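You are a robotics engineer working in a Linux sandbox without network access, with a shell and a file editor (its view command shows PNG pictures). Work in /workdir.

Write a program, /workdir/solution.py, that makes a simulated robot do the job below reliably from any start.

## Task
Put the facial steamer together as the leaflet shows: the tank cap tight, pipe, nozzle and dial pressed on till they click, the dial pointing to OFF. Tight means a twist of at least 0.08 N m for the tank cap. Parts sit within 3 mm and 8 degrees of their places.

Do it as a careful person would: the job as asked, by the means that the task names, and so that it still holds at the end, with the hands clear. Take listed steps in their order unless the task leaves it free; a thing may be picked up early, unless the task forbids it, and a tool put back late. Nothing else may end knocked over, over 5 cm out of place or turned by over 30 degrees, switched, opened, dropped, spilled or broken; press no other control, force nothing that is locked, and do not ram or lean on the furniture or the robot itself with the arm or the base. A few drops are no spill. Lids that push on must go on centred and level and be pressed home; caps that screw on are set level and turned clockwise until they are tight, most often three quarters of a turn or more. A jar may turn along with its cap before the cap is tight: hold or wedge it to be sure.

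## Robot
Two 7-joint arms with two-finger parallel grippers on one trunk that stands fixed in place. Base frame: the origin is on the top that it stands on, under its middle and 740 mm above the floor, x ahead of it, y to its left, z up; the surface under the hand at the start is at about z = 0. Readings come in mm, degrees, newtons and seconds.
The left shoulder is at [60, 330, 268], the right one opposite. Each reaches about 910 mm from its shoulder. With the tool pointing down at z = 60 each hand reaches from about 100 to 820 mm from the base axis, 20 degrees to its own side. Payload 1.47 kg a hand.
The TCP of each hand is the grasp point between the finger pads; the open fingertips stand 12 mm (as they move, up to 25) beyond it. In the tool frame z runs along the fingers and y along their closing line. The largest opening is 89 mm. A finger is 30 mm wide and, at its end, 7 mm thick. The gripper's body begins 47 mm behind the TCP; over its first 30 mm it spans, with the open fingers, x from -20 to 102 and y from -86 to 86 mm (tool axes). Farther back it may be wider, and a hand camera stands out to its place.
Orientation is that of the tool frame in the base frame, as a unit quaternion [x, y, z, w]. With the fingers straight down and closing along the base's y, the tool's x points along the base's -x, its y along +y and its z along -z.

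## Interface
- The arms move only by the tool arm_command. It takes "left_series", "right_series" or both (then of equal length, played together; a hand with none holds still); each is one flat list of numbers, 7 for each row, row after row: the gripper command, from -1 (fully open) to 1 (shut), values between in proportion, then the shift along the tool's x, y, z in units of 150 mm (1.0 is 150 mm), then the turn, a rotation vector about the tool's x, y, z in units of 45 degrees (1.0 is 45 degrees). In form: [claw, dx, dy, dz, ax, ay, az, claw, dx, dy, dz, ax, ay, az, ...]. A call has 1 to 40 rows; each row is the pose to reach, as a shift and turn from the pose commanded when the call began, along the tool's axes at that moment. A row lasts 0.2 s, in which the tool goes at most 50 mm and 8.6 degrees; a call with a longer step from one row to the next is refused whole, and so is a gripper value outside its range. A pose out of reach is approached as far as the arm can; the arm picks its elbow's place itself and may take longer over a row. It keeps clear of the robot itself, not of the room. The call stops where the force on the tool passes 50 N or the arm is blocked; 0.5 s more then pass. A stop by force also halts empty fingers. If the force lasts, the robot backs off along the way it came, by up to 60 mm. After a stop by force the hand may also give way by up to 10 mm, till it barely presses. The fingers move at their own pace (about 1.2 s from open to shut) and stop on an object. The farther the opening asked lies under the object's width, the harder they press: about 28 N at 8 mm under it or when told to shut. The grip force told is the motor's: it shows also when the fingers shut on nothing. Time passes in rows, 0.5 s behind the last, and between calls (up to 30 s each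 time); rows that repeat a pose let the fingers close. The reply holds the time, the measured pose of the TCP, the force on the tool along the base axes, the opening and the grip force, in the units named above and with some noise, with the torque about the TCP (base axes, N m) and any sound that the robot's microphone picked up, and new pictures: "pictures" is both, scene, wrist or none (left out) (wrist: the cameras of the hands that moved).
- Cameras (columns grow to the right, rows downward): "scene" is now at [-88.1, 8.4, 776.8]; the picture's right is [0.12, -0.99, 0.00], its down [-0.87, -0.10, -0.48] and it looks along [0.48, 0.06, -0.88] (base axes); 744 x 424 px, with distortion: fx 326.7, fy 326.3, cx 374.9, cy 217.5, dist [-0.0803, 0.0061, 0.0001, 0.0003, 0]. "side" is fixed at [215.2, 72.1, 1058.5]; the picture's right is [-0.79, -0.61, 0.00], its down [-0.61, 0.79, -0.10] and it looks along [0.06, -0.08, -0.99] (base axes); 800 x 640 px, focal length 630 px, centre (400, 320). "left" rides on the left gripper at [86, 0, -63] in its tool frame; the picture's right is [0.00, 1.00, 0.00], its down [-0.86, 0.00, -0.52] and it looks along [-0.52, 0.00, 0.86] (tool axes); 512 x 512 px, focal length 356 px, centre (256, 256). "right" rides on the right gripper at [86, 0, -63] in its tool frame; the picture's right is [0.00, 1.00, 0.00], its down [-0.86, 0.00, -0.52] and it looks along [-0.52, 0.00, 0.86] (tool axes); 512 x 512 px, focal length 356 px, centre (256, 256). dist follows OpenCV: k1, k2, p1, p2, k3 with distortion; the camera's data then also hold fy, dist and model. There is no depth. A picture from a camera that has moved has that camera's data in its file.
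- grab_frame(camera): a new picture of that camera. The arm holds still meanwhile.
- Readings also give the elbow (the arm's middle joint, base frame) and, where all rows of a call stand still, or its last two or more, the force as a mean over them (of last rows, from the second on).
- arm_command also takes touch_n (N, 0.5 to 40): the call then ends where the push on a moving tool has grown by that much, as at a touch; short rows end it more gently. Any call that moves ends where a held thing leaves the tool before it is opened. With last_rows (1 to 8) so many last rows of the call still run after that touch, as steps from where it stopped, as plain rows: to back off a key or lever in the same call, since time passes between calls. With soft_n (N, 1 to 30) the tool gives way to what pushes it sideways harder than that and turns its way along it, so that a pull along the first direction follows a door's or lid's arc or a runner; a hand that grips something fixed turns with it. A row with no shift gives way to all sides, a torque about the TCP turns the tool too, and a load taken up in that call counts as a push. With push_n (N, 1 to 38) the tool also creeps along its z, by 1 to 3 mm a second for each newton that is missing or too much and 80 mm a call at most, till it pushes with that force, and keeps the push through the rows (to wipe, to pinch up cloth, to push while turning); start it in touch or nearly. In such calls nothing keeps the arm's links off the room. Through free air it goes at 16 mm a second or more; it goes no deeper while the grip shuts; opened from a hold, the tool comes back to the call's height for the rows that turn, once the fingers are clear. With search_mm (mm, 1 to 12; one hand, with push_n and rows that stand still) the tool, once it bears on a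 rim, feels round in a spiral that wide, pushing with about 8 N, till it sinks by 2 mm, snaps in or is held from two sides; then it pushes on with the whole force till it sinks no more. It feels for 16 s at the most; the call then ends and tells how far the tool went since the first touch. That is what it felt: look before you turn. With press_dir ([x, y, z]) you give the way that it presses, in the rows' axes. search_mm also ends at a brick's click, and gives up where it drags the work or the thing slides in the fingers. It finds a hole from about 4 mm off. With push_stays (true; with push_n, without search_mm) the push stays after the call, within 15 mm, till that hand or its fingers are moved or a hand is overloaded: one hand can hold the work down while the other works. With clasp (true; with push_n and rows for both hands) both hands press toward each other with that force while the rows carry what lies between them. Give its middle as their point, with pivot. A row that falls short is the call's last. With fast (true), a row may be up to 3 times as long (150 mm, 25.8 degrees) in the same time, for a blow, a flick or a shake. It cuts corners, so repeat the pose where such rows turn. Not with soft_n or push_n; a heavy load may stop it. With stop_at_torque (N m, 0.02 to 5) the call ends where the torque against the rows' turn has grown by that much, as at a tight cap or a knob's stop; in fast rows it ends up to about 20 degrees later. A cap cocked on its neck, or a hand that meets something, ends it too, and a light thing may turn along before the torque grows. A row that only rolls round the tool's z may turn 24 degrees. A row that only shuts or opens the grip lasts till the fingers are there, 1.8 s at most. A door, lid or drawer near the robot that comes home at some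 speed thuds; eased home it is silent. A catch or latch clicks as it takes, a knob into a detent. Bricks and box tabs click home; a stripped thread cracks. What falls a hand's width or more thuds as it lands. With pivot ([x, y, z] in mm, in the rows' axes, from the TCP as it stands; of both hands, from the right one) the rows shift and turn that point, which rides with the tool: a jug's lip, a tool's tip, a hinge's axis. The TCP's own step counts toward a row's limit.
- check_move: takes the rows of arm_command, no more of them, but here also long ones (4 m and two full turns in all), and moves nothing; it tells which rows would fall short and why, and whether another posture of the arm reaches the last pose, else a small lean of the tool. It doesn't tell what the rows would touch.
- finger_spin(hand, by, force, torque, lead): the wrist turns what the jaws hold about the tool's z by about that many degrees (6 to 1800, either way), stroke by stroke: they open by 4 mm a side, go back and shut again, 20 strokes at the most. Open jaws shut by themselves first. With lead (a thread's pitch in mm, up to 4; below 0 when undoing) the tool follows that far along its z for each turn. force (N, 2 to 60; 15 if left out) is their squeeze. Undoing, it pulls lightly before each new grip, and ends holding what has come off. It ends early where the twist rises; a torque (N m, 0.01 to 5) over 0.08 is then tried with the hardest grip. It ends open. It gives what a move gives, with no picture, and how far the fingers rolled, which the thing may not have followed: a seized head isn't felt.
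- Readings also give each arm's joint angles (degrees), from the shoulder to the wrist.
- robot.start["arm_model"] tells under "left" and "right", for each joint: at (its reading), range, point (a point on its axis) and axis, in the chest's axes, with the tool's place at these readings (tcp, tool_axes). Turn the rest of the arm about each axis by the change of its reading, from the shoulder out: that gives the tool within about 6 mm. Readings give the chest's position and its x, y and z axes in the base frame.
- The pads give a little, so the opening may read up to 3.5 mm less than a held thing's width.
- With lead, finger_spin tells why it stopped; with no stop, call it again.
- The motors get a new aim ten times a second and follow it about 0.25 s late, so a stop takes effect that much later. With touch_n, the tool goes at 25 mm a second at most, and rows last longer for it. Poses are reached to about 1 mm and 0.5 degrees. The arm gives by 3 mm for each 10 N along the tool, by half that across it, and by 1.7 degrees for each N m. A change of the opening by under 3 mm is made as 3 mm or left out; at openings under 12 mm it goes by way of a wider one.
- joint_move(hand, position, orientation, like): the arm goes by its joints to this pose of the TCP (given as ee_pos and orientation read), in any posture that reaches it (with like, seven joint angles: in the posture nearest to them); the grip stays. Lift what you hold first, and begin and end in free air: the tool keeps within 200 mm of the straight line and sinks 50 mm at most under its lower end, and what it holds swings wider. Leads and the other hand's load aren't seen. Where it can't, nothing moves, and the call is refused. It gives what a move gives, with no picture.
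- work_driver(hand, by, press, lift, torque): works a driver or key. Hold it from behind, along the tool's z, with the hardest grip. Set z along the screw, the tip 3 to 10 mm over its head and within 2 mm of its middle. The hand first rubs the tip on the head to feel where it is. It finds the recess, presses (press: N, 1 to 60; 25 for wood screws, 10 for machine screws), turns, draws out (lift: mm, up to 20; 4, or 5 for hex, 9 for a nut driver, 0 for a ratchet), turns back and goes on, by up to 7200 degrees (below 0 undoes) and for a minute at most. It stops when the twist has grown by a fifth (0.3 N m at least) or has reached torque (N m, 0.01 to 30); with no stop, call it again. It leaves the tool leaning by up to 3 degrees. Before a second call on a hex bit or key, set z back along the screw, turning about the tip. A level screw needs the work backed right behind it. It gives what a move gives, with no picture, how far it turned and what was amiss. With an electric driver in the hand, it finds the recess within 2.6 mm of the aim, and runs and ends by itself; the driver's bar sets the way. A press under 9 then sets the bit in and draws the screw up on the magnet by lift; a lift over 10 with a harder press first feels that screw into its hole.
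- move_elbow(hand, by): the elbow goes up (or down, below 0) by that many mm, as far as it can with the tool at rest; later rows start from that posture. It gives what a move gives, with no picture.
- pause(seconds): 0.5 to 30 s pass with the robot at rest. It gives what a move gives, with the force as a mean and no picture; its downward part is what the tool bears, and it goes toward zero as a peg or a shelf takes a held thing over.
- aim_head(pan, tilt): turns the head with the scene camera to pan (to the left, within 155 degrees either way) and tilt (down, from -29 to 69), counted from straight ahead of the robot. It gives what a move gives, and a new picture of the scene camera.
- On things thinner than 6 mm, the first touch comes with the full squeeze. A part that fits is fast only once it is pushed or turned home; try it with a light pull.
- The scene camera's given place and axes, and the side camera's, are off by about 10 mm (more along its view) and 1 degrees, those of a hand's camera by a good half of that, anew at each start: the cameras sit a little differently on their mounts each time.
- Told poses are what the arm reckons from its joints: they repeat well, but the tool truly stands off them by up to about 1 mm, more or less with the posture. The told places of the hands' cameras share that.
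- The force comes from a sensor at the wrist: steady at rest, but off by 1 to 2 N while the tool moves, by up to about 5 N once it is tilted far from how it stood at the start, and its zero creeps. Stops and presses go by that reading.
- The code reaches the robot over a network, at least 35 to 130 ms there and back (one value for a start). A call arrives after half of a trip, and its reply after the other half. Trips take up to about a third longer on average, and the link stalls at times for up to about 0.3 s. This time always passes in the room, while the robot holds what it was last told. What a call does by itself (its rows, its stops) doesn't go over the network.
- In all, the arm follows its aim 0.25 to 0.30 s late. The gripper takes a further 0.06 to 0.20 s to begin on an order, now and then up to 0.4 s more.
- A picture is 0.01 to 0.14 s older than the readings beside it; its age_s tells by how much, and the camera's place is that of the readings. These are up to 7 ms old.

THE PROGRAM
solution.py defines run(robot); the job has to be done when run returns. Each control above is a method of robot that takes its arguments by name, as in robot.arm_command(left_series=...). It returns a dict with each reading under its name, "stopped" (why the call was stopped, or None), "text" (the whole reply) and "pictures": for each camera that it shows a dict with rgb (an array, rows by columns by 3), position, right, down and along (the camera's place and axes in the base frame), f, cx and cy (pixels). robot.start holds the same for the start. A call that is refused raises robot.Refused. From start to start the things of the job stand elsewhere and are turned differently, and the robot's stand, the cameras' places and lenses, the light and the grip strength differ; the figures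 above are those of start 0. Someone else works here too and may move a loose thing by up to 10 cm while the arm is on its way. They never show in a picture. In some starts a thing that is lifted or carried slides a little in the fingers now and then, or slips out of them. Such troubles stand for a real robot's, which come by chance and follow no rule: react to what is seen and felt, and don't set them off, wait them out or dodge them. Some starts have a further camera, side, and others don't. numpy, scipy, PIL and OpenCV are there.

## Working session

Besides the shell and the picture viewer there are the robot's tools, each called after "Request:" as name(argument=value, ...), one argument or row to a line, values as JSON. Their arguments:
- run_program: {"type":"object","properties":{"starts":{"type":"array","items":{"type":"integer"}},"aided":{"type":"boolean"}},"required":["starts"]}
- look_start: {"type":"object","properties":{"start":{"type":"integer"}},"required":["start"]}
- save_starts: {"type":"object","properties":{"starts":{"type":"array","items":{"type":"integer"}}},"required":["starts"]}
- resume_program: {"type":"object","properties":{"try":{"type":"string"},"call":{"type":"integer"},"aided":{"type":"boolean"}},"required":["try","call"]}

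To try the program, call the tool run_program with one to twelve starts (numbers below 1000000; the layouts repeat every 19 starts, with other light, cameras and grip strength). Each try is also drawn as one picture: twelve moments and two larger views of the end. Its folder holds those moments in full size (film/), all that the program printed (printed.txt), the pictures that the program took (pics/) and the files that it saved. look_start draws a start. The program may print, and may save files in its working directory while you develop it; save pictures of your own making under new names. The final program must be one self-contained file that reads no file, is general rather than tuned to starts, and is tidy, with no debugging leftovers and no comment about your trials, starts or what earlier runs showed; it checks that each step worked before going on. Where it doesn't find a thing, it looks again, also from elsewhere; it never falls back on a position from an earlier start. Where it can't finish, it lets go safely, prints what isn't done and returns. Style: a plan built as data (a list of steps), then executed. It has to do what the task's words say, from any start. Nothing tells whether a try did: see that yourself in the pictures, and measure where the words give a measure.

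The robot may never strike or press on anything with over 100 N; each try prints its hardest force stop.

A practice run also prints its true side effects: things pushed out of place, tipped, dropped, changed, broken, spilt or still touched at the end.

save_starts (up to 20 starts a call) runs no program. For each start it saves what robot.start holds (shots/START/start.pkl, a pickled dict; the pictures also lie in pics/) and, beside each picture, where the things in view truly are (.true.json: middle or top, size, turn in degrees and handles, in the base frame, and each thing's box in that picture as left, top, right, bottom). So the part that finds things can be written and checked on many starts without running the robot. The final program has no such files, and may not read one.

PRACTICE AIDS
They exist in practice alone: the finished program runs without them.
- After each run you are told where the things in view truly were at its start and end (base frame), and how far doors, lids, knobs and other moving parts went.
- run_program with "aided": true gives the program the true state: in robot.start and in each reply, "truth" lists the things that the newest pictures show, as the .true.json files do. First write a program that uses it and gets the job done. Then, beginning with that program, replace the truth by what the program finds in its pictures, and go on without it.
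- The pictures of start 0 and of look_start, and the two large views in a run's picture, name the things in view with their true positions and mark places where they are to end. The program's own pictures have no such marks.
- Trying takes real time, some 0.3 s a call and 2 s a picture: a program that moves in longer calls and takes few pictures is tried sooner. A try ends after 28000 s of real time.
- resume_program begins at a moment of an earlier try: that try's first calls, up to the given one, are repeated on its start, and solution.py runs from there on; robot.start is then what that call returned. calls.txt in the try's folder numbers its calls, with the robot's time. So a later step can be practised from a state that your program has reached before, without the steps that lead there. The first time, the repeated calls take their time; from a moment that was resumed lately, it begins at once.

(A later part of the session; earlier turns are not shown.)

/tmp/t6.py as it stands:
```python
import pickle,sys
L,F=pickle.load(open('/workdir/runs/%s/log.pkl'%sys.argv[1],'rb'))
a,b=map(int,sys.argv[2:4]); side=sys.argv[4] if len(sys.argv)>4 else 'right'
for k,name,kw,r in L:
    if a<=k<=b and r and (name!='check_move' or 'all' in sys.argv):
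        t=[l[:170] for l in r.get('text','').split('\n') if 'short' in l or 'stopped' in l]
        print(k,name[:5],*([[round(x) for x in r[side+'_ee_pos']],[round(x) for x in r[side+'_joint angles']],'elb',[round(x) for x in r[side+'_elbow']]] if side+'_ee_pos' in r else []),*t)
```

```bash
cd /workdir && python /tmp/t6.py 061_start239 436 480 2>&1 | cut -c1-260 | head -70
```

```text
436 start [201, 2, 42] [82, 49, -5, 168, 14, -95, 14] elb [101, -78, 421]
437 arm_c [200, 3, 141] [70, 9, 10, 181, 20, -69, 2] elb [83, -237, 550] right hand out of reach, approached as far as the arm can: row 4 (row 4: joint 4 at its end (1 is at the shoulder); short by 32.0 mm and 0.0 degrees)
438 arm_c [200, 3, 143] [70, 8, 10, 181, 20, -69, 2] elb [82, -240, 551] right hand out of reach, approached as far as the arm can: row 1 (row 1: joint 4 at its end (1 is at the shoulder); short by 31.0 mm and 0.0 degrees)
439 arm_c [201, 4, 144] [64, 8, 16, 181, 20, -69, 1] elb [85, -243, 552] right hand out of reach, approached as far as the arm can: row 1 (row 1: joint 4 at its end (1 is at the shoulder); short by 30.0 mm and 0.0 degrees)
440 arm_c [201, 4, 144] [64, 8, 16, 181, 20, -69, 1] elb [85, -243, 552] right hand out of reach, approached as far as the arm can: row 1 (row 1: joint 4 at its end (1 is at the shoulder); short by 5.0 mm and 4.0 degrees)
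441 arm_c [201, 4, 144] [64, 8, 16, 181, 20, -69, 1] elb [85, -243, 552] right hand out of reach, approached as far as the arm can: row 1 (row 1: joint 4 at its end (1 is at the shoulder); short by 5.0 mm and 4.0 degrees)
442 arm_c [201, 4, 144] [58, 8, 23, 181, 21, -68, 0] elb [88, -246, 552] right hand out of reach, approached as far as the arm can: row 1 (row 1: joint 4 at its end (1 is at the shoulder); short by 30.0 mm and 0.0 degrees)
443 arm_c [201, 4, 144] [58, 8, 22, 181, 21, -68, 0] elb [88, -246, 552] right hand out of reach, approached as far as the arm can: row 1 (row 1: joint 4 at its end (1 is at the shoulder); short by 31.0 mm and 0.0 degrees)
444 arm_c [201, 4, 144] [58, 8, 22, 181, 21, -68, 0] elb [88, -246, 552] right hand out of reach, approached as far as the arm can: row 1 (row 1: joint 4 at its end (1 is at the shoulder); short by 31.0 mm and 0.0 degrees)
445 arm_c [201, 4, 144] [58, 8, 22, 181, 21, -68, 0] elb [88, -246, 552] right hand out of reach, approached as far as the arm can: row 1 (row 1: joint 4 at its end (1 is at the shoulder); short by 5.0 mm and 4.0 degrees)
446 arm_c [201, 4, 144] [58, 8, 22, 181, 21, -68, 0] elb [88, -246, 552] right hand out of reach, approached as far as the arm can: row 1 (row 1: joint 4 at its end (1 is at the shoulder); short by 5.0 mm and 4.0 degrees)
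447 arm_c [201, 4, 144] [58, 8, 22, 181, 21, -68, 0] elb [88, -246, 552] right hand out of reach, approached as far as the arm can: row 1 (row 1: joint 4 at its end (1 is at the shoulder); short by 31.0 mm and 0.0 degrees)
448 arm_c [201, 4, 144] [58, 8, 22, 181, 21, -68, 0] elb [88, -246, 552] right hand out of reach, approached as far as the arm can: row 1 (row 1: joint 4 at its end (1 is at the shoulder); short by 31.0 mm and 0.0 degrees)
449 arm_c [201, 4, 144] [58, 8, 22, 181, 21, -68, 0] elb [88, -246, 552] right hand out of reach, approached as far as the arm can: row 1 (row 1: joint 4 at its end (1 is at the shoulder); short by 31.0 mm and 0.0 degrees)
450 arm_c [201, 4, 144] [58, 8, 22, 181, 21, -68, 0] elb [88, -246, 552] right hand out of reach, approached as far as the arm can: row 1 (row 1: joint 4 at its end (1 is at the shoulder); short by 5.0 mm and 4.0 degrees)
451 arm_c [201, 4, 144] [58, 8, 22, 181, 21, -68, 0] elb [88, -246, 552] right hand out of reach, approached as far as the arm can: row 1 (row 1: joint 4 at its end (1 is at the shoulder); short by 5.0 mm and 4.0 degrees)
452 arm_c [201, 4, 144] [58, 8, 22, 181, 21, -68, 0] elb [88, -246, 552] right hand out of reach, approached as far as the arm can: row 1 (row 1: joint 4 at its end (1 is at the shoulder); short by 31.0 mm and 0.0 degrees)
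453 arm_c [201, 4, 144] [58, 8, 22, 181, 21, -68, 0] elb [88, -246, 552] right hand out of reach, approached as far as the arm can: row 1 (row 1: joint 4 at its end (1 is at the shoulder); short by 31.0 mm and 0.0 degrees)
454 arm_c [201, 4, 144] [58, 8, 22, 181, 21, -68, 0] elb [88, -246, 552] right hand out of reach, approached as far as the arm can: row 1 (row 1: joint 4 at its end (1 is at the shoulder); short by 31.0 mm and 0.0 degrees)
455 arm_c [201, 4, 144] [58, 8, 22, 181, 21, -68, 0] elb [88, -246, 552] right hand out of reach, approached as far as the arm can: row 1 (row 1: joint 4 at its end (1 is at the shoulder); short by 5.0 mm and 4.0 degrees)
456 arm_c [201, 4, 144] [58, 8, 22, 181, 21, -68, 0] elb [88, -246, 552] right hand out of reach, approached as far as the arm can: row 1 (row 1: joint 4 at its end (1 is at the shoulder); short by 5.0 mm and 4.0 degrees)
457 arm_c [201, 4, 144] [58, 8, 22, 181, 21, -68, 0] elb [88, -246, 552] right hand out of reach, approached as far as the arm can: row 1 (row 1: joint 4 at its end (1 is at the shoulder); short by 31.0 mm and 0.0 degrees)
458 arm_c [201, 4, 144] [58, 8, 22, 181, 21, -68, 0] elb [88, -246, 552] right hand out of reach, approached as far as the arm can: row 1 (row 1: joint 4 at its end (1 is at the shoulder); short by 31.0 mm and 0.0 degrees)
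459 arm_c [201, 4, 144] [58, 8, 22, 181, 21, -68, 0] elb [88, -246, 552] right hand out of reach, approached as far as the arm can: row 1 (row 1: joint 4 at its end (1 is at the shoulder); short by 31.0 mm and 0.0 degrees)
460 arm_c [201, 4, 144] [58, 8, 22, 181, 21, -68, 0] elb [88, -246, 552] right hand out of reach, approached as far as the arm can: row 1 (row 1: joint 4 at its end (1 is at the shoulder); short by 5.0 mm and 4.0 degrees)
461 arm_c [201, 4, 144] [58, 8, 22, 181, 21, -68, 0] elb [88, -246, 552] right hand out of reach, approached as far as the arm can: row 1 (row 1: joint 4 at its end (1 is at the shoulder); short by 5.0 mm and 4.0 degrees)
462 arm_c [201, 4, 144] [58, 8, 22, 181, 21, -68, 0] elb [88, -246, 552] right hand out of reach, approached as far as the arm can: row 1 (row 1: joint 4 at its end (1 is at the shoulder); short by 31.0 mm and 0.0 degrees)
463 arm_c [201, 4, 144] [58, 8, 22, 181, 21, -68, 0] elb [88, -246, 552] right hand out of reach, approached as far as the arm can: row 1 (row 1: joint 4 at its end (1 is at the shoulder); short by 31.0 mm and 0.0 degrees)
464 arm_c [201, 4, 144] [58, 8, 22, 181, 21, -68, 0] elb [88, -246, 552] right hand out of reach, approached as far as the arm can: row 1 (row 1: joint 4 at its end (1 is at the shoulder); short by 31.0 mm and 0.0 degrees)
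465 arm_c [201, 4, 144] [58, 8, 22, 181, 21, -68, 0] elb [88, -246, 552] right hand out of reach, approached as far as the arm can: row 1 (row 1: joint 4 at its end (1 is at the shoulder); short by 5.0 mm and 4.0 degrees)
466 arm_c [201, 4, 144] [58, 8, 22, 181, 21, -68, 0] elb [88, -246, 552] right hand out of reach, approached as far as the arm can: row 1 (row 1: joint 4 at its end (1 is at the shoulder); short by 5.0 mm and 4.0 degrees)
467 arm_c [201, 4, 144] [58, 8, 22, 181, 21, -68, 0] elb [88, -246, 552] right hand out of reach, approached as far as the arm can: row 1 (row 1: joint 4 at its end (1 is at the shoulder); short by 31.0 mm and 0.0 degrees)
468 arm_c [201, 4, 144] [58, 8, 22, 181, 21, -68, 0] elb [88, -246, 552] right hand out of reach, approached as far as the arm can: row 1 (row 1: joint 4 at its end (1 is at the shoulder); short by 31.0 mm and 0.0 degrees)
469 arm_c [201, 4, 144] [58, 8, 22, 181, 21, -68, 0] elb [88, -246, 552] right hand out of reach, approached as far as the arm can: row 1 (row 1: joint 4 at its end (1 is at the shoulder); short by 31.0 mm and 0.0 degrees)
470 arm_c [201, 4, 144] [58, 8, 22, 181, 21, -68, 0] elb [88, -246, 552] right hand out of reach, approached as far as the arm can: row 1 (row 1: joint 4 at its end (1 is at the shoulder); short by 5.0 mm and 4.0 degrees)
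471 arm_c [201, 4, 144] [58, 8, 22, 181, 21, -68, 0] elb [88, -246, 552] right hand out of reach, approached as far as the arm can: row 1 (row 1: joint 4 at its end (1 is at the shoulder); short by 5.0 mm and 4.0 degrees)
472 arm_c [201, 4, 144] [58, 8, 22, 181, 21, -68, 0] elb [88, -246, 552] right hand out of reach, approached as far as the arm can: row 1 (row 1: joint 4 at its end (1 is at the shoulder); short by 31.0 mm and 0.0 degrees)
473 arm_c [201, 4, 144] [58, 8, 22, 181, 21, -68, 0] elb [88, -246, 552] right hand out of reach, approached as far as the arm can: row 1 (row 1: joint 4 at its end (1 is at the shoulder); short by 31.0 mm and 0.0 degrees)
474 arm_c [201, 4, 144] [58, 8, 22, 181, 21, -68, 0] elb [88, -246, 552] right hand out of reach, approached as far as the arm can: row 1 (row 1: joint 4 at its end (1 is at the shoulder); short by 31.0 mm and 0.0 degrees)
475 arm_c [201, 4, 144] [58, 8, 22, 181, 21, -68, 0] elb [88, -246, 552] right hand out of reach, approached as far as the arm can: row 1 (row 1: joint 4 at its end (1 is at the shoulder); short by 5.0 mm and 4.0 degrees)
476 arm_c [201, 4, 144] [58, 8, 22, 181, 21, -68, 0] elb [88, -246, 552] right hand out of reach, approached as far as the arm can: row 1 (row 1: joint 4 at its end (1 is at the shoulder); short by 5.0 mm and 4.0 degrees)
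```

```bash
cd /workdir && cat src/a_geom.py
```

```text
"""Puts the facial steamer together as its leaflet shows.

The hand cameras find each thing by comparing its edges with a model of it, and touch tells when a part is home.
PLAN, at the end, lists the steps.
"""

import math
from contextlib import suppress
from copy import copy
from dataclasses import dataclass
from functools import cache, cached_property
from itertools import compress, islice, product

import cv2
import numpy as np
from scipy.ndimage import map_coordinates
from scipy.optimize import least_squares
from scipy.spatial.transform import Rotation


# ----------------------------------------------------------------------------
# Poses: 4 x 4 matrices, in mm and degrees
# ----------------------------------------------------------------------------

ORIGIN = np.eye(4)
UP = np.array([0.0, 0.0, 1.0])
LEVEL = np.array([1.0, 1.0, 0.0])


def pose(shift=(0, 0, 0), turn=(0, 0, 0)):
    """The pose with this shift and this rotation vector."""
    matrix = np.eye(4)
    matrix[:3, :3] = Rotation.from_rotvec(np.array(turn, float), degrees=True).as_matrix()
    matrix[:3, 3] = shift
    return matrix


def upright(x, y, z, yaw=0.0):
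    return pose((x, y, z), (0, 0, yaw))


def spun(yaw):
    return pose(turn=(0, 0, yaw))


def tipped(angle):
    return pose(turn=(0, angle, 0))


def inverse(matrix):
    return np.linalg.inv(matrix)


def apply(matrix, points):
    return np.asarray(points, float) @ matrix[:3, :3].T + matrix[:3, 3]


def shifted(matrix, shift):
    """The pose moved along the base axes."""
    return pose(shift) @ matrix


def raised(matrix, rise):
    return shifted(matrix, UP * rise)


def turn_of(matrix):
    return Rotation.from_matrix(matrix[:3, :3]).as_rotvec(degrees=True)


def bearing(vector):
    return math.degrees(math.atan2(vector[1], vector[0]))


def heading(angle):
    return np.array([math.cos(math.radians(angle)), math.sin(math.radians(angle)), 0.0])


def wrap(angle):
    return (angle + 180.0) % 360.0 - 180.0


def tilt_of(matrix):
    """How far the pose's z axis leans from straight up."""
    return math.degrees(math.acos(np.clip(matrix[2, 2], -1, 1)))


def stands(matrix):
    return tilt_of(matrix) < 20


def lies(matrix):
    return 20 <= tilt_of(matrix) < 160


def angle_between(a, b):
    return float(np.linalg.norm(turn_of(inverse(a) @ b)))


def span(a, b):
    """The level distance between two points."""
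    return math.hypot(a[0] - b[0], a[1] - b[1])


def gap(a, b):
    """The level distance between two poses."""
    return span(a[:, 3], b[:, 3])


def alike(a, b, shift, turn=360.0):
    return np.linalg.norm((a - b)[:3, 3]) < shift and angle_between(a, b) < turn


def distance(points, start, end):
    """How near the points come to a line between two ends."""
    line = np.subtract(end, start)
    share = np.clip((points - start) @ line / (line @ line), 0, 1)
    return float(np.linalg.norm(points - start - share[:, None] * line, axis=1).min())


def segment(start, end, spacing):
    """Evenly spread points between two points, with the direction at each."""
    length = np.linalg.norm(end - start)
    count = max(1, round(length / spacing))
    share = (np.arange(count)[:, None] + 0.5) / count
    return start + share * (end - start), np.tile((end - start) / length, (count, 1))


def circle(radius, height, spacing):
    """Evenly spread points round a level circle, with the direction at each."""
    angle = np.linspace(0, 2 * math.pi, max(12, round(2 * math.pi * radius / spacing)), endpoint=False)
    cos, sin = np.cos(angle), np.sin(angle)
    return np.c_[radius * cos, radius * sin, np.full(len(angle), height)], np.c_[-sin, cos, 0 * cos]


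def patch(centre, reach, step):
    """A grid of spots on the table round a point."""
    side = step * np.arange(-(reach // step), reach // step + 1)
    offsets = np.stack(np.meshgrid(side, side, 0.0), axis=-1).reshape(-1, 3)
    return offsets[np.linalg.norm(offsets, axis=1) <= reach] + (*centre[:2], 0)


# ----------------------------------------------------------------------------
# Solids. A model, or a scene, is a list of solids, each with its pose.
# ----------------------------------------------------------------------------

class Turned:
    """A solid of revolution about its z axis, from a list of (radius, height) corners.

    trust tells how well its edges in a picture agree with these measures; a smooth one shows only its silhouette.
    """

    def __init__(self, corners, tint, trust=1.0, smooth=False):
        self.corners, self.tint, self.trust, self.smooth = np.array(corners, float), tint, trust, smooth

    def hit(self, eye, rays):
        """For each ray, the depth of the first face that it meets."""
        (r0, z0), (r1, z1) = self.corners[:-1].T, self.corners[1:].T
        flat = z0 == z1
        rise = np.where(flat, 1.0, z1 - z0)
        slope = (r1 - r0) / rise
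        dx, dy, dz = (rays[:, [k]] for k in range(3))
        start, growth = r0 + slope * (eye[2] - z0), slope * dz
        a = dx * dx + dy * dy - growth * growth
        b = eye[0] * dx + eye[1] * dy - start * growth
        c = eye[0] ** 2 + eye[1] ** 2 - start * start
        with np.errstate(invalid="ignore", divide="ignore"):
            root = np.sqrt(b * b - a * c)
            depth = np.full(a.shape, np.inf)
            for t in ((-b - root) / a, (-b + root) / a):
                share = (eye[2] + t * dz - z0) / rise
                depth = np.where((share >= 0) & (share <= 1) & (t > 0) & (t < depth), t, depth)
            t = (z0 - eye[2]) / dz
            radius = np.hypot(eye[0] + t * dx, eye[1] + t * dy)
            on_ring = (radius >= np.minimum(r0, r1)) & (radius <= np.maximum(r0, r1)) & (t > 0)
        return np.where(flat, np.where(on_ring, t, np.inf), depth).min(axis=1)

    def lines(self, eye, spacing):
        """Points and directions along the rims and along the flanks as seen from the eye."""
        pieces = [circle(radius, height, spacing) for radius, height in self.corners if radius > 0]
        for (r0, z0), (r1, z1) in zip(self.corners, self.corners[1:]):
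            if z0 == z1:
                continue
            cosine = (r0 + (r1 - r0) / (z1 - z0) * (eye[2] - z0)) / max(math.hypot(*eye[:2]), 1e-6)
            if abs(cosine) < 1:
                for sign in (-1, 1):
                    out = heading(bearing(eye) + sign * math.degrees(math.acos(cosine)))
                    pieces.append(segment(out * r0 + UP * z0, out * r1 + UP * z1, spacing))
        return map(np.vstack, zip(*pieces))

    def skin(self, spacing):
        """Points spread over the faces."""
        profile = [segment(a, b, spacing)[0] for a, b in zip(self.corners, self.corners[1:])]
        return np.vstack([circle(*corner, spacing)[0] for corner in np.vstack([self.corners, *profile])])


class Box:
    """A block between two opposite corners."""
    smooth = False

    def __init__(self, low, high, tint="", trust=0.0):
        self.low, self.high = np.minimum(low, high).astype(float), np.maximum(low, high).astype(float)
        self.tint, self.trust = tint, trust

    def hit(self, eye, rays):
        with np.errstate(invalid="ignore", divide="ignore"):
            t0, t1 = (self.low - eye) / rays, (self.high - eye) / rays
        near, far = np.minimum(t0, t1).max(axis=1), np.maximum(t0, t1).min(axis=1)
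        return np.where((near <= far) & (near > 0), near, np.inf)

    def lines(self, eye, spacing):
        corners = [np.where(np.array([k & 1, k & 2, k & 4]) > 0, self.high, self.low) for k in range(8)]
        pieces = [segment(corners[k], corners[k | bit], spacing)
                  for k in range(8) for bit in (1, 2, 4) if not k & bit]
        return map(np.vstack, zip(*pieces))

    def skin(self, spacing):
        axes = [np.linspace(a, b, math.ceil((b - a) / spacing) + 1) for a, b in zip(self.low, self.high)]
        points = np.stack(np.meshgrid(*axes), axis=-1).reshape(-1, 3)
        return points[((points == self.low) | (points == self.high)).any(axis=1)]

    def contains(self, points):
        return self.outside(points) < 0

    def outside(self, points):
        """How far each point is beyond the face that it is farthest beyond; below zero inside."""
        return np.maximum(self.low - points, points - self.high).max(axis=1)


def turned(corners, tint, place=ORIGIN, **looks):
    return [(Turned(corners, tint, **looks), place)]


def block(low, high, **looks):
    return [(Box(low, high, **looks), ORIGIN)]


def placed(model, where):
    return [(solid, where @ place) for solid, place in model]


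def skin_of(model, spacing):
    return np.vstack([apply(place, solid.skin(spacing)) for solid, place in model])


def cast(scene, eye, rays):
    """For each ray, the depth and the tint of what it meets first in the scene."""
    depth, tint = np.full(len(rays), np.inf), np.full(len(rays), "", dtype="U8")
    for solid, where in scene:
        back = inverse(where)
        found = solid.hit(apply(back, eye), rays @ back[:3, :3].T)
        nearer = found < depth
        depth[nearer], tint[nearer] = found[nearer], solid.tint
    return depth, tint


class Relief:
    """The heights of a scene, to tell how much room a hand has on its way down."""
    CELL, MARGINS, SKY = 2.0, 6, 1e5
    CORNER, CELLS = np.array([-200.0, -900.0]), np.array([500, 900])

    def __init__(self, scene):
        heights = np.zeros(self.CELLS, np.float32)
        for solid, where in scene:
            covered = self.cells(apply(where, solid.skin(10)))
            window = np.mgrid[tuple(map(slice, covered.min(axis=0) - 1, covered.max(axis=0) + 2))].reshape(2, -1)
            eye = np.r_[where[:2, 3], self.SKY]
            rays = np.c_[(self.CORNER + self.CELL * window.T - eye[:2]) / self.SKY, -np.ones(window.shape[1])]
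            np.maximum.at(heights, tuple(window), self.SKY - cast([(solid, where)], eye, rays)[0])
        self.widened = [cv2.dilate(heights, cv2.getStructuringElement(cv2.MORPH_ELLIPSE, (2 * k + 3,) * 2))
                        for k in range(self.MARGINS)]

    def cells(self, points):
        return np.clip(np.round((points[:, :2] - self.CORNER) / self.CELL), 1, self.CELLS - 2).astype(int)

    def room(self, points):
        """How far the points could stray sideways and still be above everything."""
        cells = tuple(self.cells(points).T)
        return self.CELL * sum((points[:, 2] > heights[cells] + 1).all() for heights in self.widened)
```

```bash
cd /workdir && cat src/d_hand.py src/e_bench.py
```

```text
# ----------------------------------------------------------------------------
# A hand
# ----------------------------------------------------------------------------

class Trouble(Exception):
    """Something went otherwise than planned."""


class FellShort(Trouble):
    """An arm did not get to a pose."""


POINTING_DOWN = tipped(180)
CAMERA = np.array([86.0, 0.0, -63.0])   # roughly, in the tool frame; enough to aim it
SHOULDER_HEIGHT, WRIST_LENGTH, WRIST_OFFSET = 268.0, 247.0, 76.0
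UPPER_ARM, FOREARM = 298.0, 351.0
WRIST_LIMIT = 165.0
FOLDED, STRETCHED = 106.0, 640.0        # the least and the greatest way from shoulder to wrist
ROW_SHIFT, ROW_TURN = 40.0, 8.0
GIVE_DOWN, GIVE_ASIDE, BEND = 0.5, 0.3, 0.22  # mm for each newton: along a push, across it, and outward under it


def yaw_of(tool):
    return bearing(tool[:, 1]) - 90.0


def wrist_of(tool):
    return apply(tool, -UP * WRIST_LENGTH)


@dataclass(eq=False)
class Load:
    """A part in the fingers."""
    part: Thing
    pose: np.ndarray    # in the tool frame
    width: float
    rest: np.ndarray    # how it would be put down


class Hand:
    def __init__(self, robot, side):
        self.robot, self.side = robot, side
        self.outward = 1 if side == "left" else -1
        self.base = np.array([60.0, 330.0 * self.outward, 0.0])
        self.mount = None       # the camera's pose on the wrist
        self.white = 1.0        # the camera's colour cast
        self.calibrated = False
        self.load = None
        self.clicked = False    # whether a click was heard since it last took something
        self.blocked = []       # the wrist's places in poses that the arm did not get to or could not press in
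        self.read(robot.start)
        self.aim, self.opening = self.tool, self.width  # as last commanded

    def read(self, reply):
        side = self.side
        turn = Rotation.from_quat(reply[f"{side}_orientation"]).as_rotvec(degrees=True)
        self.tool = pose(reply[f"{side}_ee_pos"], turn)
        self.elbow = np.array(reply[f"{side}_elbow"], float)
        self.force = np.array(reply.get(f"{side}_mean force", reply[f"{side}_force"]), float)
        self.torque = np.array(reply[f"{side}_ft_torque"], float)
        self.width = reply[f"{side}_width"]
        self.joints = reply[f"{side}_joint angles"]
        self.stopped = reply.get("stopped")
        self.clicked |= any(line.startswith("heard") and ("snap" in line or "click" in line)
                            for line in reply.get("text", "").splitlines())

    # The shape of the arm

    def polar(self, tool):
        """A pose as bearing and distance from the arm's base, height, wrist angle and lean."""
        offset = tool[:3, 3] - self.base
        lean = turn_of(inverse(spun(yaw_of(tool)) @ POINTING_DOWN) @ tool)
        return np.array([bearing(offset), math.hypot(*offset[:2]), offset[2], self.wrist_angle(tool), *lean])

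    def from_polar(self, angle, radius, height, wrist=0.0, *lean):
        spot = self.base + heading(angle) * radius + UP * height
        return upright(*spot, angle + 180 + wrist) @ POINTING_DOWN @ pose(turn=lean or (0, 0, 0))

    def wrist_angle(self, tool):
        """Zero with the camera on the side away from the arm's base, in the middle of the wrist's range."""
        return wrap(yaw_of(tool) - bearing(tool[:3, 3] - self.base) - 180)

    def facing(self, where):
        """How a thing is turned, counted from the line from the arm's base to it."""
        return bearing(where[:, 0]) - bearing(where[:3, 3] - self.base)

    def stretch(self, tool):
        """How far the wrist is from the shoulder at this pose."""
        x, y, z = apply(inverse(tool), self.base + UP * SHOULDER_HEIGHT)
        return math.hypot(math.hypot(x, y) - WRIST_OFFSET, z + WRIST_LENGTH)

    def kink(self, tool):
        """The angle at this pose between the tool and the line from the raised elbow to the wrist."""
        way = wrist_of(tool) - self.base - UP * SHOULDER_HEIGHT
        length = np.linalg.norm(way)
        corner = math.acos(np.clip((length ** 2 + FOREARM ** 2 - UPPER_ARM ** 2) / (2 * length * FOREARM), -1, 1))
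        slope = math.degrees(math.asin(way[2] / length) - corner)
        return tilt_of(inverse(spun(bearing(way)) @ tipped(90 - slope)) @ tool)

    def twisted(self):
        """Whether steep poses have wound the shoulder up or flipped the wrist."""
        return abs(self.joints[0]) > 165 or abs(self.joints[2]) > 160 or abs(self.joints[4]) > 120

    def limbs(self):
        """The arm as lines, each with the radius that it fills round it."""
        shoulder = self.base + UP * SHOULDER_HEIGHT
        camera, wrist = apply(self.tool, CAMERA), wrist_of(self.tool)
        return [(self.base, shoulder, 70), (shoulder, self.elbow, 80), (self.elbow, wrist, 80),
                (wrist, self.tool[:3, 3], 70), (wrist, camera, 50)]

    def route(self, start, goal, rows=1):
        """Poses on an arc round the arm's base, along which the wrist stays within its range."""
        first = self.polar(start)
        if start is self.aim:
            last_joint = self.joints[-1] * self.outward
            first[3] = last_joint + wrap(first[3] - last_joint)
        change = self.polar(goal) - first
        if abs(wrap(change[3])) < 10:
            change[3] = wrap(change[3])
        length = math.hypot(math.radians(change[0]) * (first[1] + max(change[1], 0)), *change[1:3])
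        angle = abs(change[0] + change[3]) + np.linalg.norm(change[4:])
        count = math.ceil(max(length / ROW_SHIFT, angle / ROW_TURN, 1) / rows)
        return [self.from_polar(*(first + change * (k + 1) / count)) for k in range(count)]

    def overlooking(self, point, height, wrist):
        """The pose at this height from which the camera sees a point, clear of the fingers and what they hold."""
        yaw = bearing(point - self.base) + 180 + wrist
        back = (height - CAMERA[2] - point[2]) * (0.2 if self.load else 0.55) - CAMERA[0]
        return upright(*(point - heading(yaw) * back)[:2], height, yaw) @ POINTING_DOWN

    def hang(self):
        """How far the hand or its load may reach below the TCP."""
        if self.load is None:
            return 35.0
        return max(35.0, np.linalg.norm(apply(self.load.pose, self.load.part.skin), axis=1).max())

    def carried(self):
        """The pose of its load."""
        return self.tool @ self.load.pose

    # Moves

    def series(self, poses):
        """Rows through these poses. Their turn runs on past half a circle, without a jump."""
        claw, turn, rows = np.clip(1 - 2 * self.opening / FULL_OPENING, -1, 1), np.zeros(3), []
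        for step in (inverse(self.aim) @ where for where in poses):
            least = turn_of(step)
            axis = least / (np.linalg.norm(least) + 1e-9)
            turn = least + 360 * round((turn - least) @ axis / 360) * axis
            rows += [claw, *step[:3, 3] / 150, *turn / 45]
        return {f"{self.side}_series": [float(value) for value in rows]}

    def path(self, stops, rows=1):
        """Poses along the routes from stop to stop, so many rows apart."""
        return [where for start, goal in zip((self.aim, *stops), stops) for where in self.route(start, goal, rows)]

    def reaches(self, path):
        try:
            return "fall short" not in self.robot.check_move(**self.series(path))["text"]
        except self.robot.Refused:
            return False

    def play(self, poses, **options):
        """Runs rows through these poses, and keeps track of the commanded pose, which the robot does not tell."""
        reply = self.robot.arm_command(**self.series(poses), **options)
        self.read(reply)
        goal = poses[-1]
        if "push_n" in options:
            self.aim = raised(goal, self.tool[2, 3] - GIVE_DOWN * self.force[2] - goal[2, 3])
        elif goal is not self.aim:
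            on_goal = alike(goal, self.tool, 1.5, 1.5) and not self.stopped
            self.aim = shifted(goal, 0.3 * (self.tool - goal)[:3, 3]) if on_goal else self.tool
        if self.load and abs(self.width - self.load.width) > 4:
            name = self.load.part.name
            self.let_go()
            raise Trouble(f"the {name} left the fingers")
        return reply

    def rest(self, seconds):
        """Waits in free air, and takes the pose that the hand then has for the commanded one."""
        self.read(self.robot.pause(seconds=seconds))
        self.aim = self.tool

    def raise_elbow(self):
        """Long moves swing the elbow aside and wear the joints' range away; this takes it back up."""
        across = heading(bearing(wrist_of(self.tool) - self.base) + 90)
        if abs((self.elbow - self.base) @ across) > 60:
            self.read(self.robot.move_elbow(hand=self.side, by=300))

    def untwist(self):
        """Takes the joints back to their plain posture. The tool swings on the way, so it has to be in free air."""
        angle, _, _, wrist, *_ = self.polar(self.tool)
        self.read(self.robot.joint_move(
            hand=self.side, position=self.tool[:3, 3].tolist(),
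            orientation=Rotation.from_matrix(self.tool[:3, :3]).as_quat().tolist(),
            like=[float(-angle * self.outward), 0, 0, 120, 0, 70, float(wrist * self.outward)]))
        self.aim, self.blocked = self.tool, []

    def move(self, goal, within=3.0):
        for _ in range(3):
            poses = self.route(self.aim, goal) + [goal]
            for first in range(0, len(poses), 20):
                self.play(poses[first:first + 20])
                if self.stopped:
                    raise Trouble(f"the {self.side} hand was stopped on its way")
                if self.aim is self.tool:   # off its course
                    break
            if len(poses) > 3:
                self.raise_elbow()
            if alike(goal, self.tool, within, 1.5):
                return
        if not alike(goal, self.tool, max(within, 3), 2):
            self.blocked.append(wrist_of(goal))
            raise FellShort(f"the {self.side} hand fell short")

    def unfold(self):
        """Tips the tool a little toward upright; if the arm is folded, so that the wrist leaves the shoulder."""
        shoulder, folded = self.base + UP * SHOULDER_HEIGHT, self.joints[3] > 165
        steps = [raised(self.aim, 5) @ pose(turn=4 * heading(angle)) for angle in range(0, 360, 30)]
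        gains = [3 * tilt_of(step) + folded * np.linalg.norm(wrist_of(step) - shoulder) for step in steps]
        self.play([steps[np.argmax(gains)]] * 2, touch_n=10)

    def rise(self, height):
        """Goes straight up. Where the arm does not get on, the tool is tipped bit by bit."""
        for _ in range(8):
            with suppress(FellShort):
                if self.tool[2, 3] < height - 3:
                    self.move(raised(self.tool, height - self.tool[2, 3]), within=12)
                return
            self.unfold()
            self.unfold()
        raise FellShort(f"the {self.side} hand does not get up")

    def feel(self, drop, force=4.0, shift=1.5):
        """Goes straight down by at most drop, or up if that is below 0; tells whether a touch ended it."""
        count = int(np.clip(math.ceil(abs(drop) / shift), 1, 40))
        self.play([raised(self.aim, -drop * (k + 1) / count) for k in range(count)], touch_n=force)
        return bool(self.stopped)

    def lower(self, goal, within=3.0):
        """Lines up over a goal, and comes down on it so gently that a thing in the way is felt."""
        drop = max(self.aim[2, 3] - goal[2, 3], 0)
        if not alike(raised(goal, drop), self.tool, 0.7, 0.7):
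            self.move(raised(goal, drop))
        if self.feel(self.aim[2, 3] - goal[2, 3], force=7, shift=5) and self.tool[2, 3] > goal[2, 3] + 2:
            raise Trouble(f"the {self.side} hand met something on its way down")
        if not alike(goal, self.tool, within, 1.5):
            self.move(goal, within)

    def set_opening(self, opening):
        self.opening = opening
        self.play([self.aim] * 3)

    def let_go(self):
        self.load = None
        self.set_opening(min(self.width + RELEASE, FULL_OPENING))

    def push(self, force, line=None):
        """Presses straight down. The arm bends outward under the load; given a pose, it is kept over that."""
        aside = np.zeros(3)
        if line is not None and self.force[2] > 3:
            outward = heading(bearing(self.tool[:3, 3] - self.base))
            aside = (line - self.tool)[:3, 3] + GIVE_ASIDE * self.force - BEND * (force - self.force[2]) * outward
        poses = [shifted(self.aim, aside * LEVEL * min((k + 1) / 3, 1)) for k in range(7)]
        self.play(poses, push_n=force, press_dir=[float(value) for value in -UP @ self.aim[:3, :3]])
        if "blocked" in (self.stopped or "") and not self.clicked:
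            self.blocked.append(wrist_of(self.tool))
            raise Trouble(f"the {self.side} arm cannot press as it stands")

    def look(self):
        picture = self.play([self.aim], pictures="wrist")["pictures"][self.side]
        self.wrist = told_camera(picture)
        self.wrist[:3, 3] = self.tool[:3, 3]
        if self.mount is None:
            self.mount = inverse(self.wrist) @ told_camera(picture)
        own = placed(fingers(self.width), self.tool)
        if self.load:
            own += placed(self.load.part.model, self.carried())
        return View(picture, self.wrist @ self.mount, self.white, own)


# ----------------------------------------------------------------------------
# The bench: what is known of the things on it, and how the hands get about
# ----------------------------------------------------------------------------

LOOKOUT = 295.0         # the greatest height of the TCP
HEAD_STAND = [((0, 0, 0), (0, 0, 40), 66), ((-20, 0, 100), (55, 0, 100), 40), ((-22, 0, 0), (-22, 0, 800), 45)]
FEET = [foot for x, y, radius in ((60, 330, 80), (60, -330, 80), (0, 0, 66))  # of the arms and of the head's stand
        for foot in turned([(radius, 0), (radius, 40), (0, 40)], "", pose((x, y, 0)))]
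WORKSPACE = ((-500, -750, -1000), (380, 620, 1000))     # the hands stay in it; from where the body first stood
HAND_HULL = skin_of(HAND_BODY + fingers(40), 35.0)


class Bench:
    def __init__(self, robot):
        self.robot = robot
        self.hands = [Hand(robot, side) for side in ("left", "right")]
        self.hand = self.hands[0]   # the one at work; the other is parked
        self.body = None
        self.stood = None           # the body's pose before a hand moved it
        self.leaflet = None
        self.workspace = None
        self.trays = []
        self.loose = {}             # part: its pose in the base frame
        self.mounted = {}           # part: its pose in the body's frame
        self.home = set()           # the mounted parts that were felt to be home

    # What stands where

    def assembly(self, parts):
        """The model of these mounted parts, in the body's frame."""
        return [item for part in parts for item in placed(part.model, self.mounted[part])]

    def scene(self, *without):
        steamer = BODY.model + self.assembly(part for part in self.mounted if part not in without)
        scene = FEET + placed(LEAFLET.model, self.leaflet) + ([] if BODY in without else placed(steamer, self.body))
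        scene += [item for tray in self.trays for item in placed(TRAY_SOLIDS, tray)]
        return scene + [item for part, where in self.loose.items() if part not in without
                        for item in placed(part.model, where)]

    def top(self, parts):
        return max((self.mounted[part][2, 3] + part.height for part in parts), default=0.0)

    def grounded(self, spots):
        """The spots, each at the height of what is under it."""
        for tray in self.trays:
            spots[(np.abs(apply(inverse(tray), spots)[:, :2]) < (118, 88)).all(axis=1), 2] = TRAY_FLOOR
        on_body = apply(inverse(self.body), spots)[:, :2]
        spots[(np.abs(on_body) < (85, 62)).all(axis=1), 2] = DECK
        spots[np.linalg.norm(on_body - WELL[:2], axis=1) < TANK.radius, 2] = SEATS[FILTER].mouth
        return spots

    def in_seat(self, part, where):
        """Whether a part has entered its seat, where it may hold on so that the body would follow if it were lifted."""
        seat = SEATS[part]
        return stands(where) and span(where[:, 3], apply(self.body, seat.spot)) < 6 and where[2, 3] < seat.mouth

    def occupied(self, part, where):
        """Whether something else is known to be where a part would be at this pose."""
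        middle = apply(where, part.middle)
        others = [(apply(place, other.middle), 0.7 * (part.radius + other.radius))
                  for other, place in self.loose.items() if other is not part]
        eye = middle + UP * 1000
        buried = cast(FEET + placed(BODY.model, self.body), eye, apply(where, part.skin) - eye)[0] < 0.998
        return (any(span(middle, spot) < radius for spot, radius in others) or self.in_seat(part, part.upended(where))
                or (buried.mean() > 0.1 and not self.in_seat(part, where)))

    def missing(self):
        held = self.hand.load and self.hand.load.part
        return [part for part in PARTS if part not in (*self.loose, *self.mounted, held)]

    # Getting about

    def leeway(self, tool):
        """How far the hand at work would be from the rest of the robot, the leaflet and the workspace's bounds."""
        points = apply(tool, HAND_HULL)
        other = self.hands[self.hand is self.hands[0]]
        limbs = [*HEAD_STAND, (self.hand.base, self.hand.base + UP * SHOULDER_HEIGHT, 55)]
        limbs += [(start, end, radius + 30) for start, end, radius in other.limbs()]
        (board, where), = placed(LEAFLET.model, self.leaflet)
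        return min(board.outside(apply(inverse(where), points)).min() - 35, -self.workspace.outside(points).max(),
                   *(distance(points, start, end) - radius for start, end, radius in limbs))

    def above(self, tool):
        """The pose over this one at which the hand and its load clear all parts."""
        clear = max(TRAY_FLOOR + PIPE.height, self.top(self.mounted) + 8) + 20 + self.hand.hang()
        return raised(tool, max(min(clear, LOOKOUT) - tool[2, 3], 0))

    def can_reach(self, goal):
        """Whether the hand at work gets to a pose by way of the heights."""
        hand = self.hand
        stops = self.above(hand.tool), self.above(goal), goal
        least = min(self.leeway(hand.tool) - 5, 0)
        return all(self.leeway(tool) > least for tool in hand.path(stops)) and hand.reaches(hand.path(stops, 4))

    def lift(self):
        self.hand.rise(self.above(self.hand.tool)[2, 3])

    def fly(self, goal):
        """Up, across, and no farther down than is clear of all parts."""
        self.lift()
        self.hand.move(self.above(goal))

    def park(self, hand):
        """Takes a hand high up and well to its side of the body, ahead of its own base."""
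        aside = 0 if self.body is None else 400 + (self.body[1, 3] - hand.base[1]) * hand.outward
        angle = math.degrees(math.asin(np.clip(aside / 320, 0.05, 0.85)))
        spot = hand.from_polar(angle * hand.outward, 320, LOOKOUT)
        if not alike(spot, hand.tool, 30, 10):
            hand.rise(LOOKOUT)
            hand.opening = 40.0
            hand.move(spot)

    def hands_for(self, *points):
        """Sets each hand to work in turn that sees truly and is near enough to all points, the nearest first."""
        able = [self.hand] if self.hand.load else [hand for hand in self.hands if hand.calibrated]
        ways = {hand: np.array([span(point, hand.base) for point in points]) for hand in able}
        for hand in sorted(able, key=lambda hand: (ways[hand] ** 4).sum()):
            if ways[hand].max() < 620:
                yield self.use(hand)

    def use(self, hand):
        if hand is not self.hand:
            self.park(self.hand)
            self.hand = hand
            hand.rest(0.5)
        if hand.twisted() and not hand.load:
            for _ in range(3):
                with suppress(FellShort):
                    self.park(hand)
            if hand.tool[2, 3] > LOOKOUT - 30:
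                with suppress(self.robot.Refused):
                    hand.untwist()
        return hand

    def overlook(self, point, height, wrist=0.0):
        """A view of a point, from as near this height and wrist angle as can be; None if no hand gets there."""
        for hand in self.hands_for(point):
            lengthened = hand_skin(FULL_OPENING) + (0, 0, hand.hang() - 10)
            approach, scene, options = Approach(self, lengthened, wrist), self.scene(), []
            for z, angle in product(np.arange(height, LOOKOUT + 1, 30), range(-160, 161, 20)):
                tool = hand.overlooking(point, z, angle)
                eye = apply(tool, CAMERA)
                hidden = cast(scene, eye, np.array([point - eye]))[0][0] < 0.85
                options.append(((z - height) / 25 + 8 * hidden + ((angle - wrist) / 50) ** 2, tool))
            goal = approach.cheapest(options)
            if goal is not None:
                hand.opening = hand.opening if hand.load else 70.0
                self.fly(goal)
                if hand.tool[2, 3] > goal[2, 3] + 5:
                    hand.lower(goal)
                return hand.look()
        return None


class Approach:
    """Rates poses of the hand at work among the things round it."""

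    def __init__(self, bench, skin, wrist=0.0, without=()):
        self.bench, self.hand, self.skin, self.wrist = bench, bench.hand, skin, wrist
        self.relief = Relief(bench.scene(*without))
        self.reached = {}

    def cost(self, tool):
        wrist, stretch = self.hand.wrist_angle(tool), self.hand.stretch(tool)
        if abs(wrist) > WRIST_LIMIT or not FOLDED < stretch < STRETCHED:
            return math.inf
        room = self.relief.room(apply(tool, self.skin))
        leeway = room and self.bench.leeway(tool)
        if leeway <= 0:
            return math.inf
        blind = self.relief.room(apply(tool, segment(CAMERA, np.array([40.0, 0, -15]), 4)[0])) < 10
        blocked = sum(span(wrist_of(tool), place) < 40 for place in self.hand.blocked)
        return (60 / room + 4 * blind + 10 * blocked + 0.2 * (180 - tilt_of(tool)) + ((wrist - self.wrist) / 80) ** 2
                + (max(50 - leeway, 0) / 25) ** 2 + (max(135 - stretch, 0) / 15) ** 2)

    def in_reach(self, tool):
        key = tuple(np.round(tool, 2).ravel())
        if key not in self.reached:
            self.reached[key] = self.bench.can_reach(tool)
        return self.reached[key]

    def cheapest(self, options, tries=30):
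        """Of poses, each with a cost of its own, the one in reach that costs least in all; None if there is none."""
        rated = [(own + self.cost(tool), tool) for own, tool in options]
        return next((tool for tool in ranked(rated, tries) if self.in_reach(tool)), None)


def ranked(options, count):
    """The cheapest of options that come each behind its cost."""
    return [option for cost, option in sorted(options, key=lambda item: item[0])[:count] if cost < math.inf]
```

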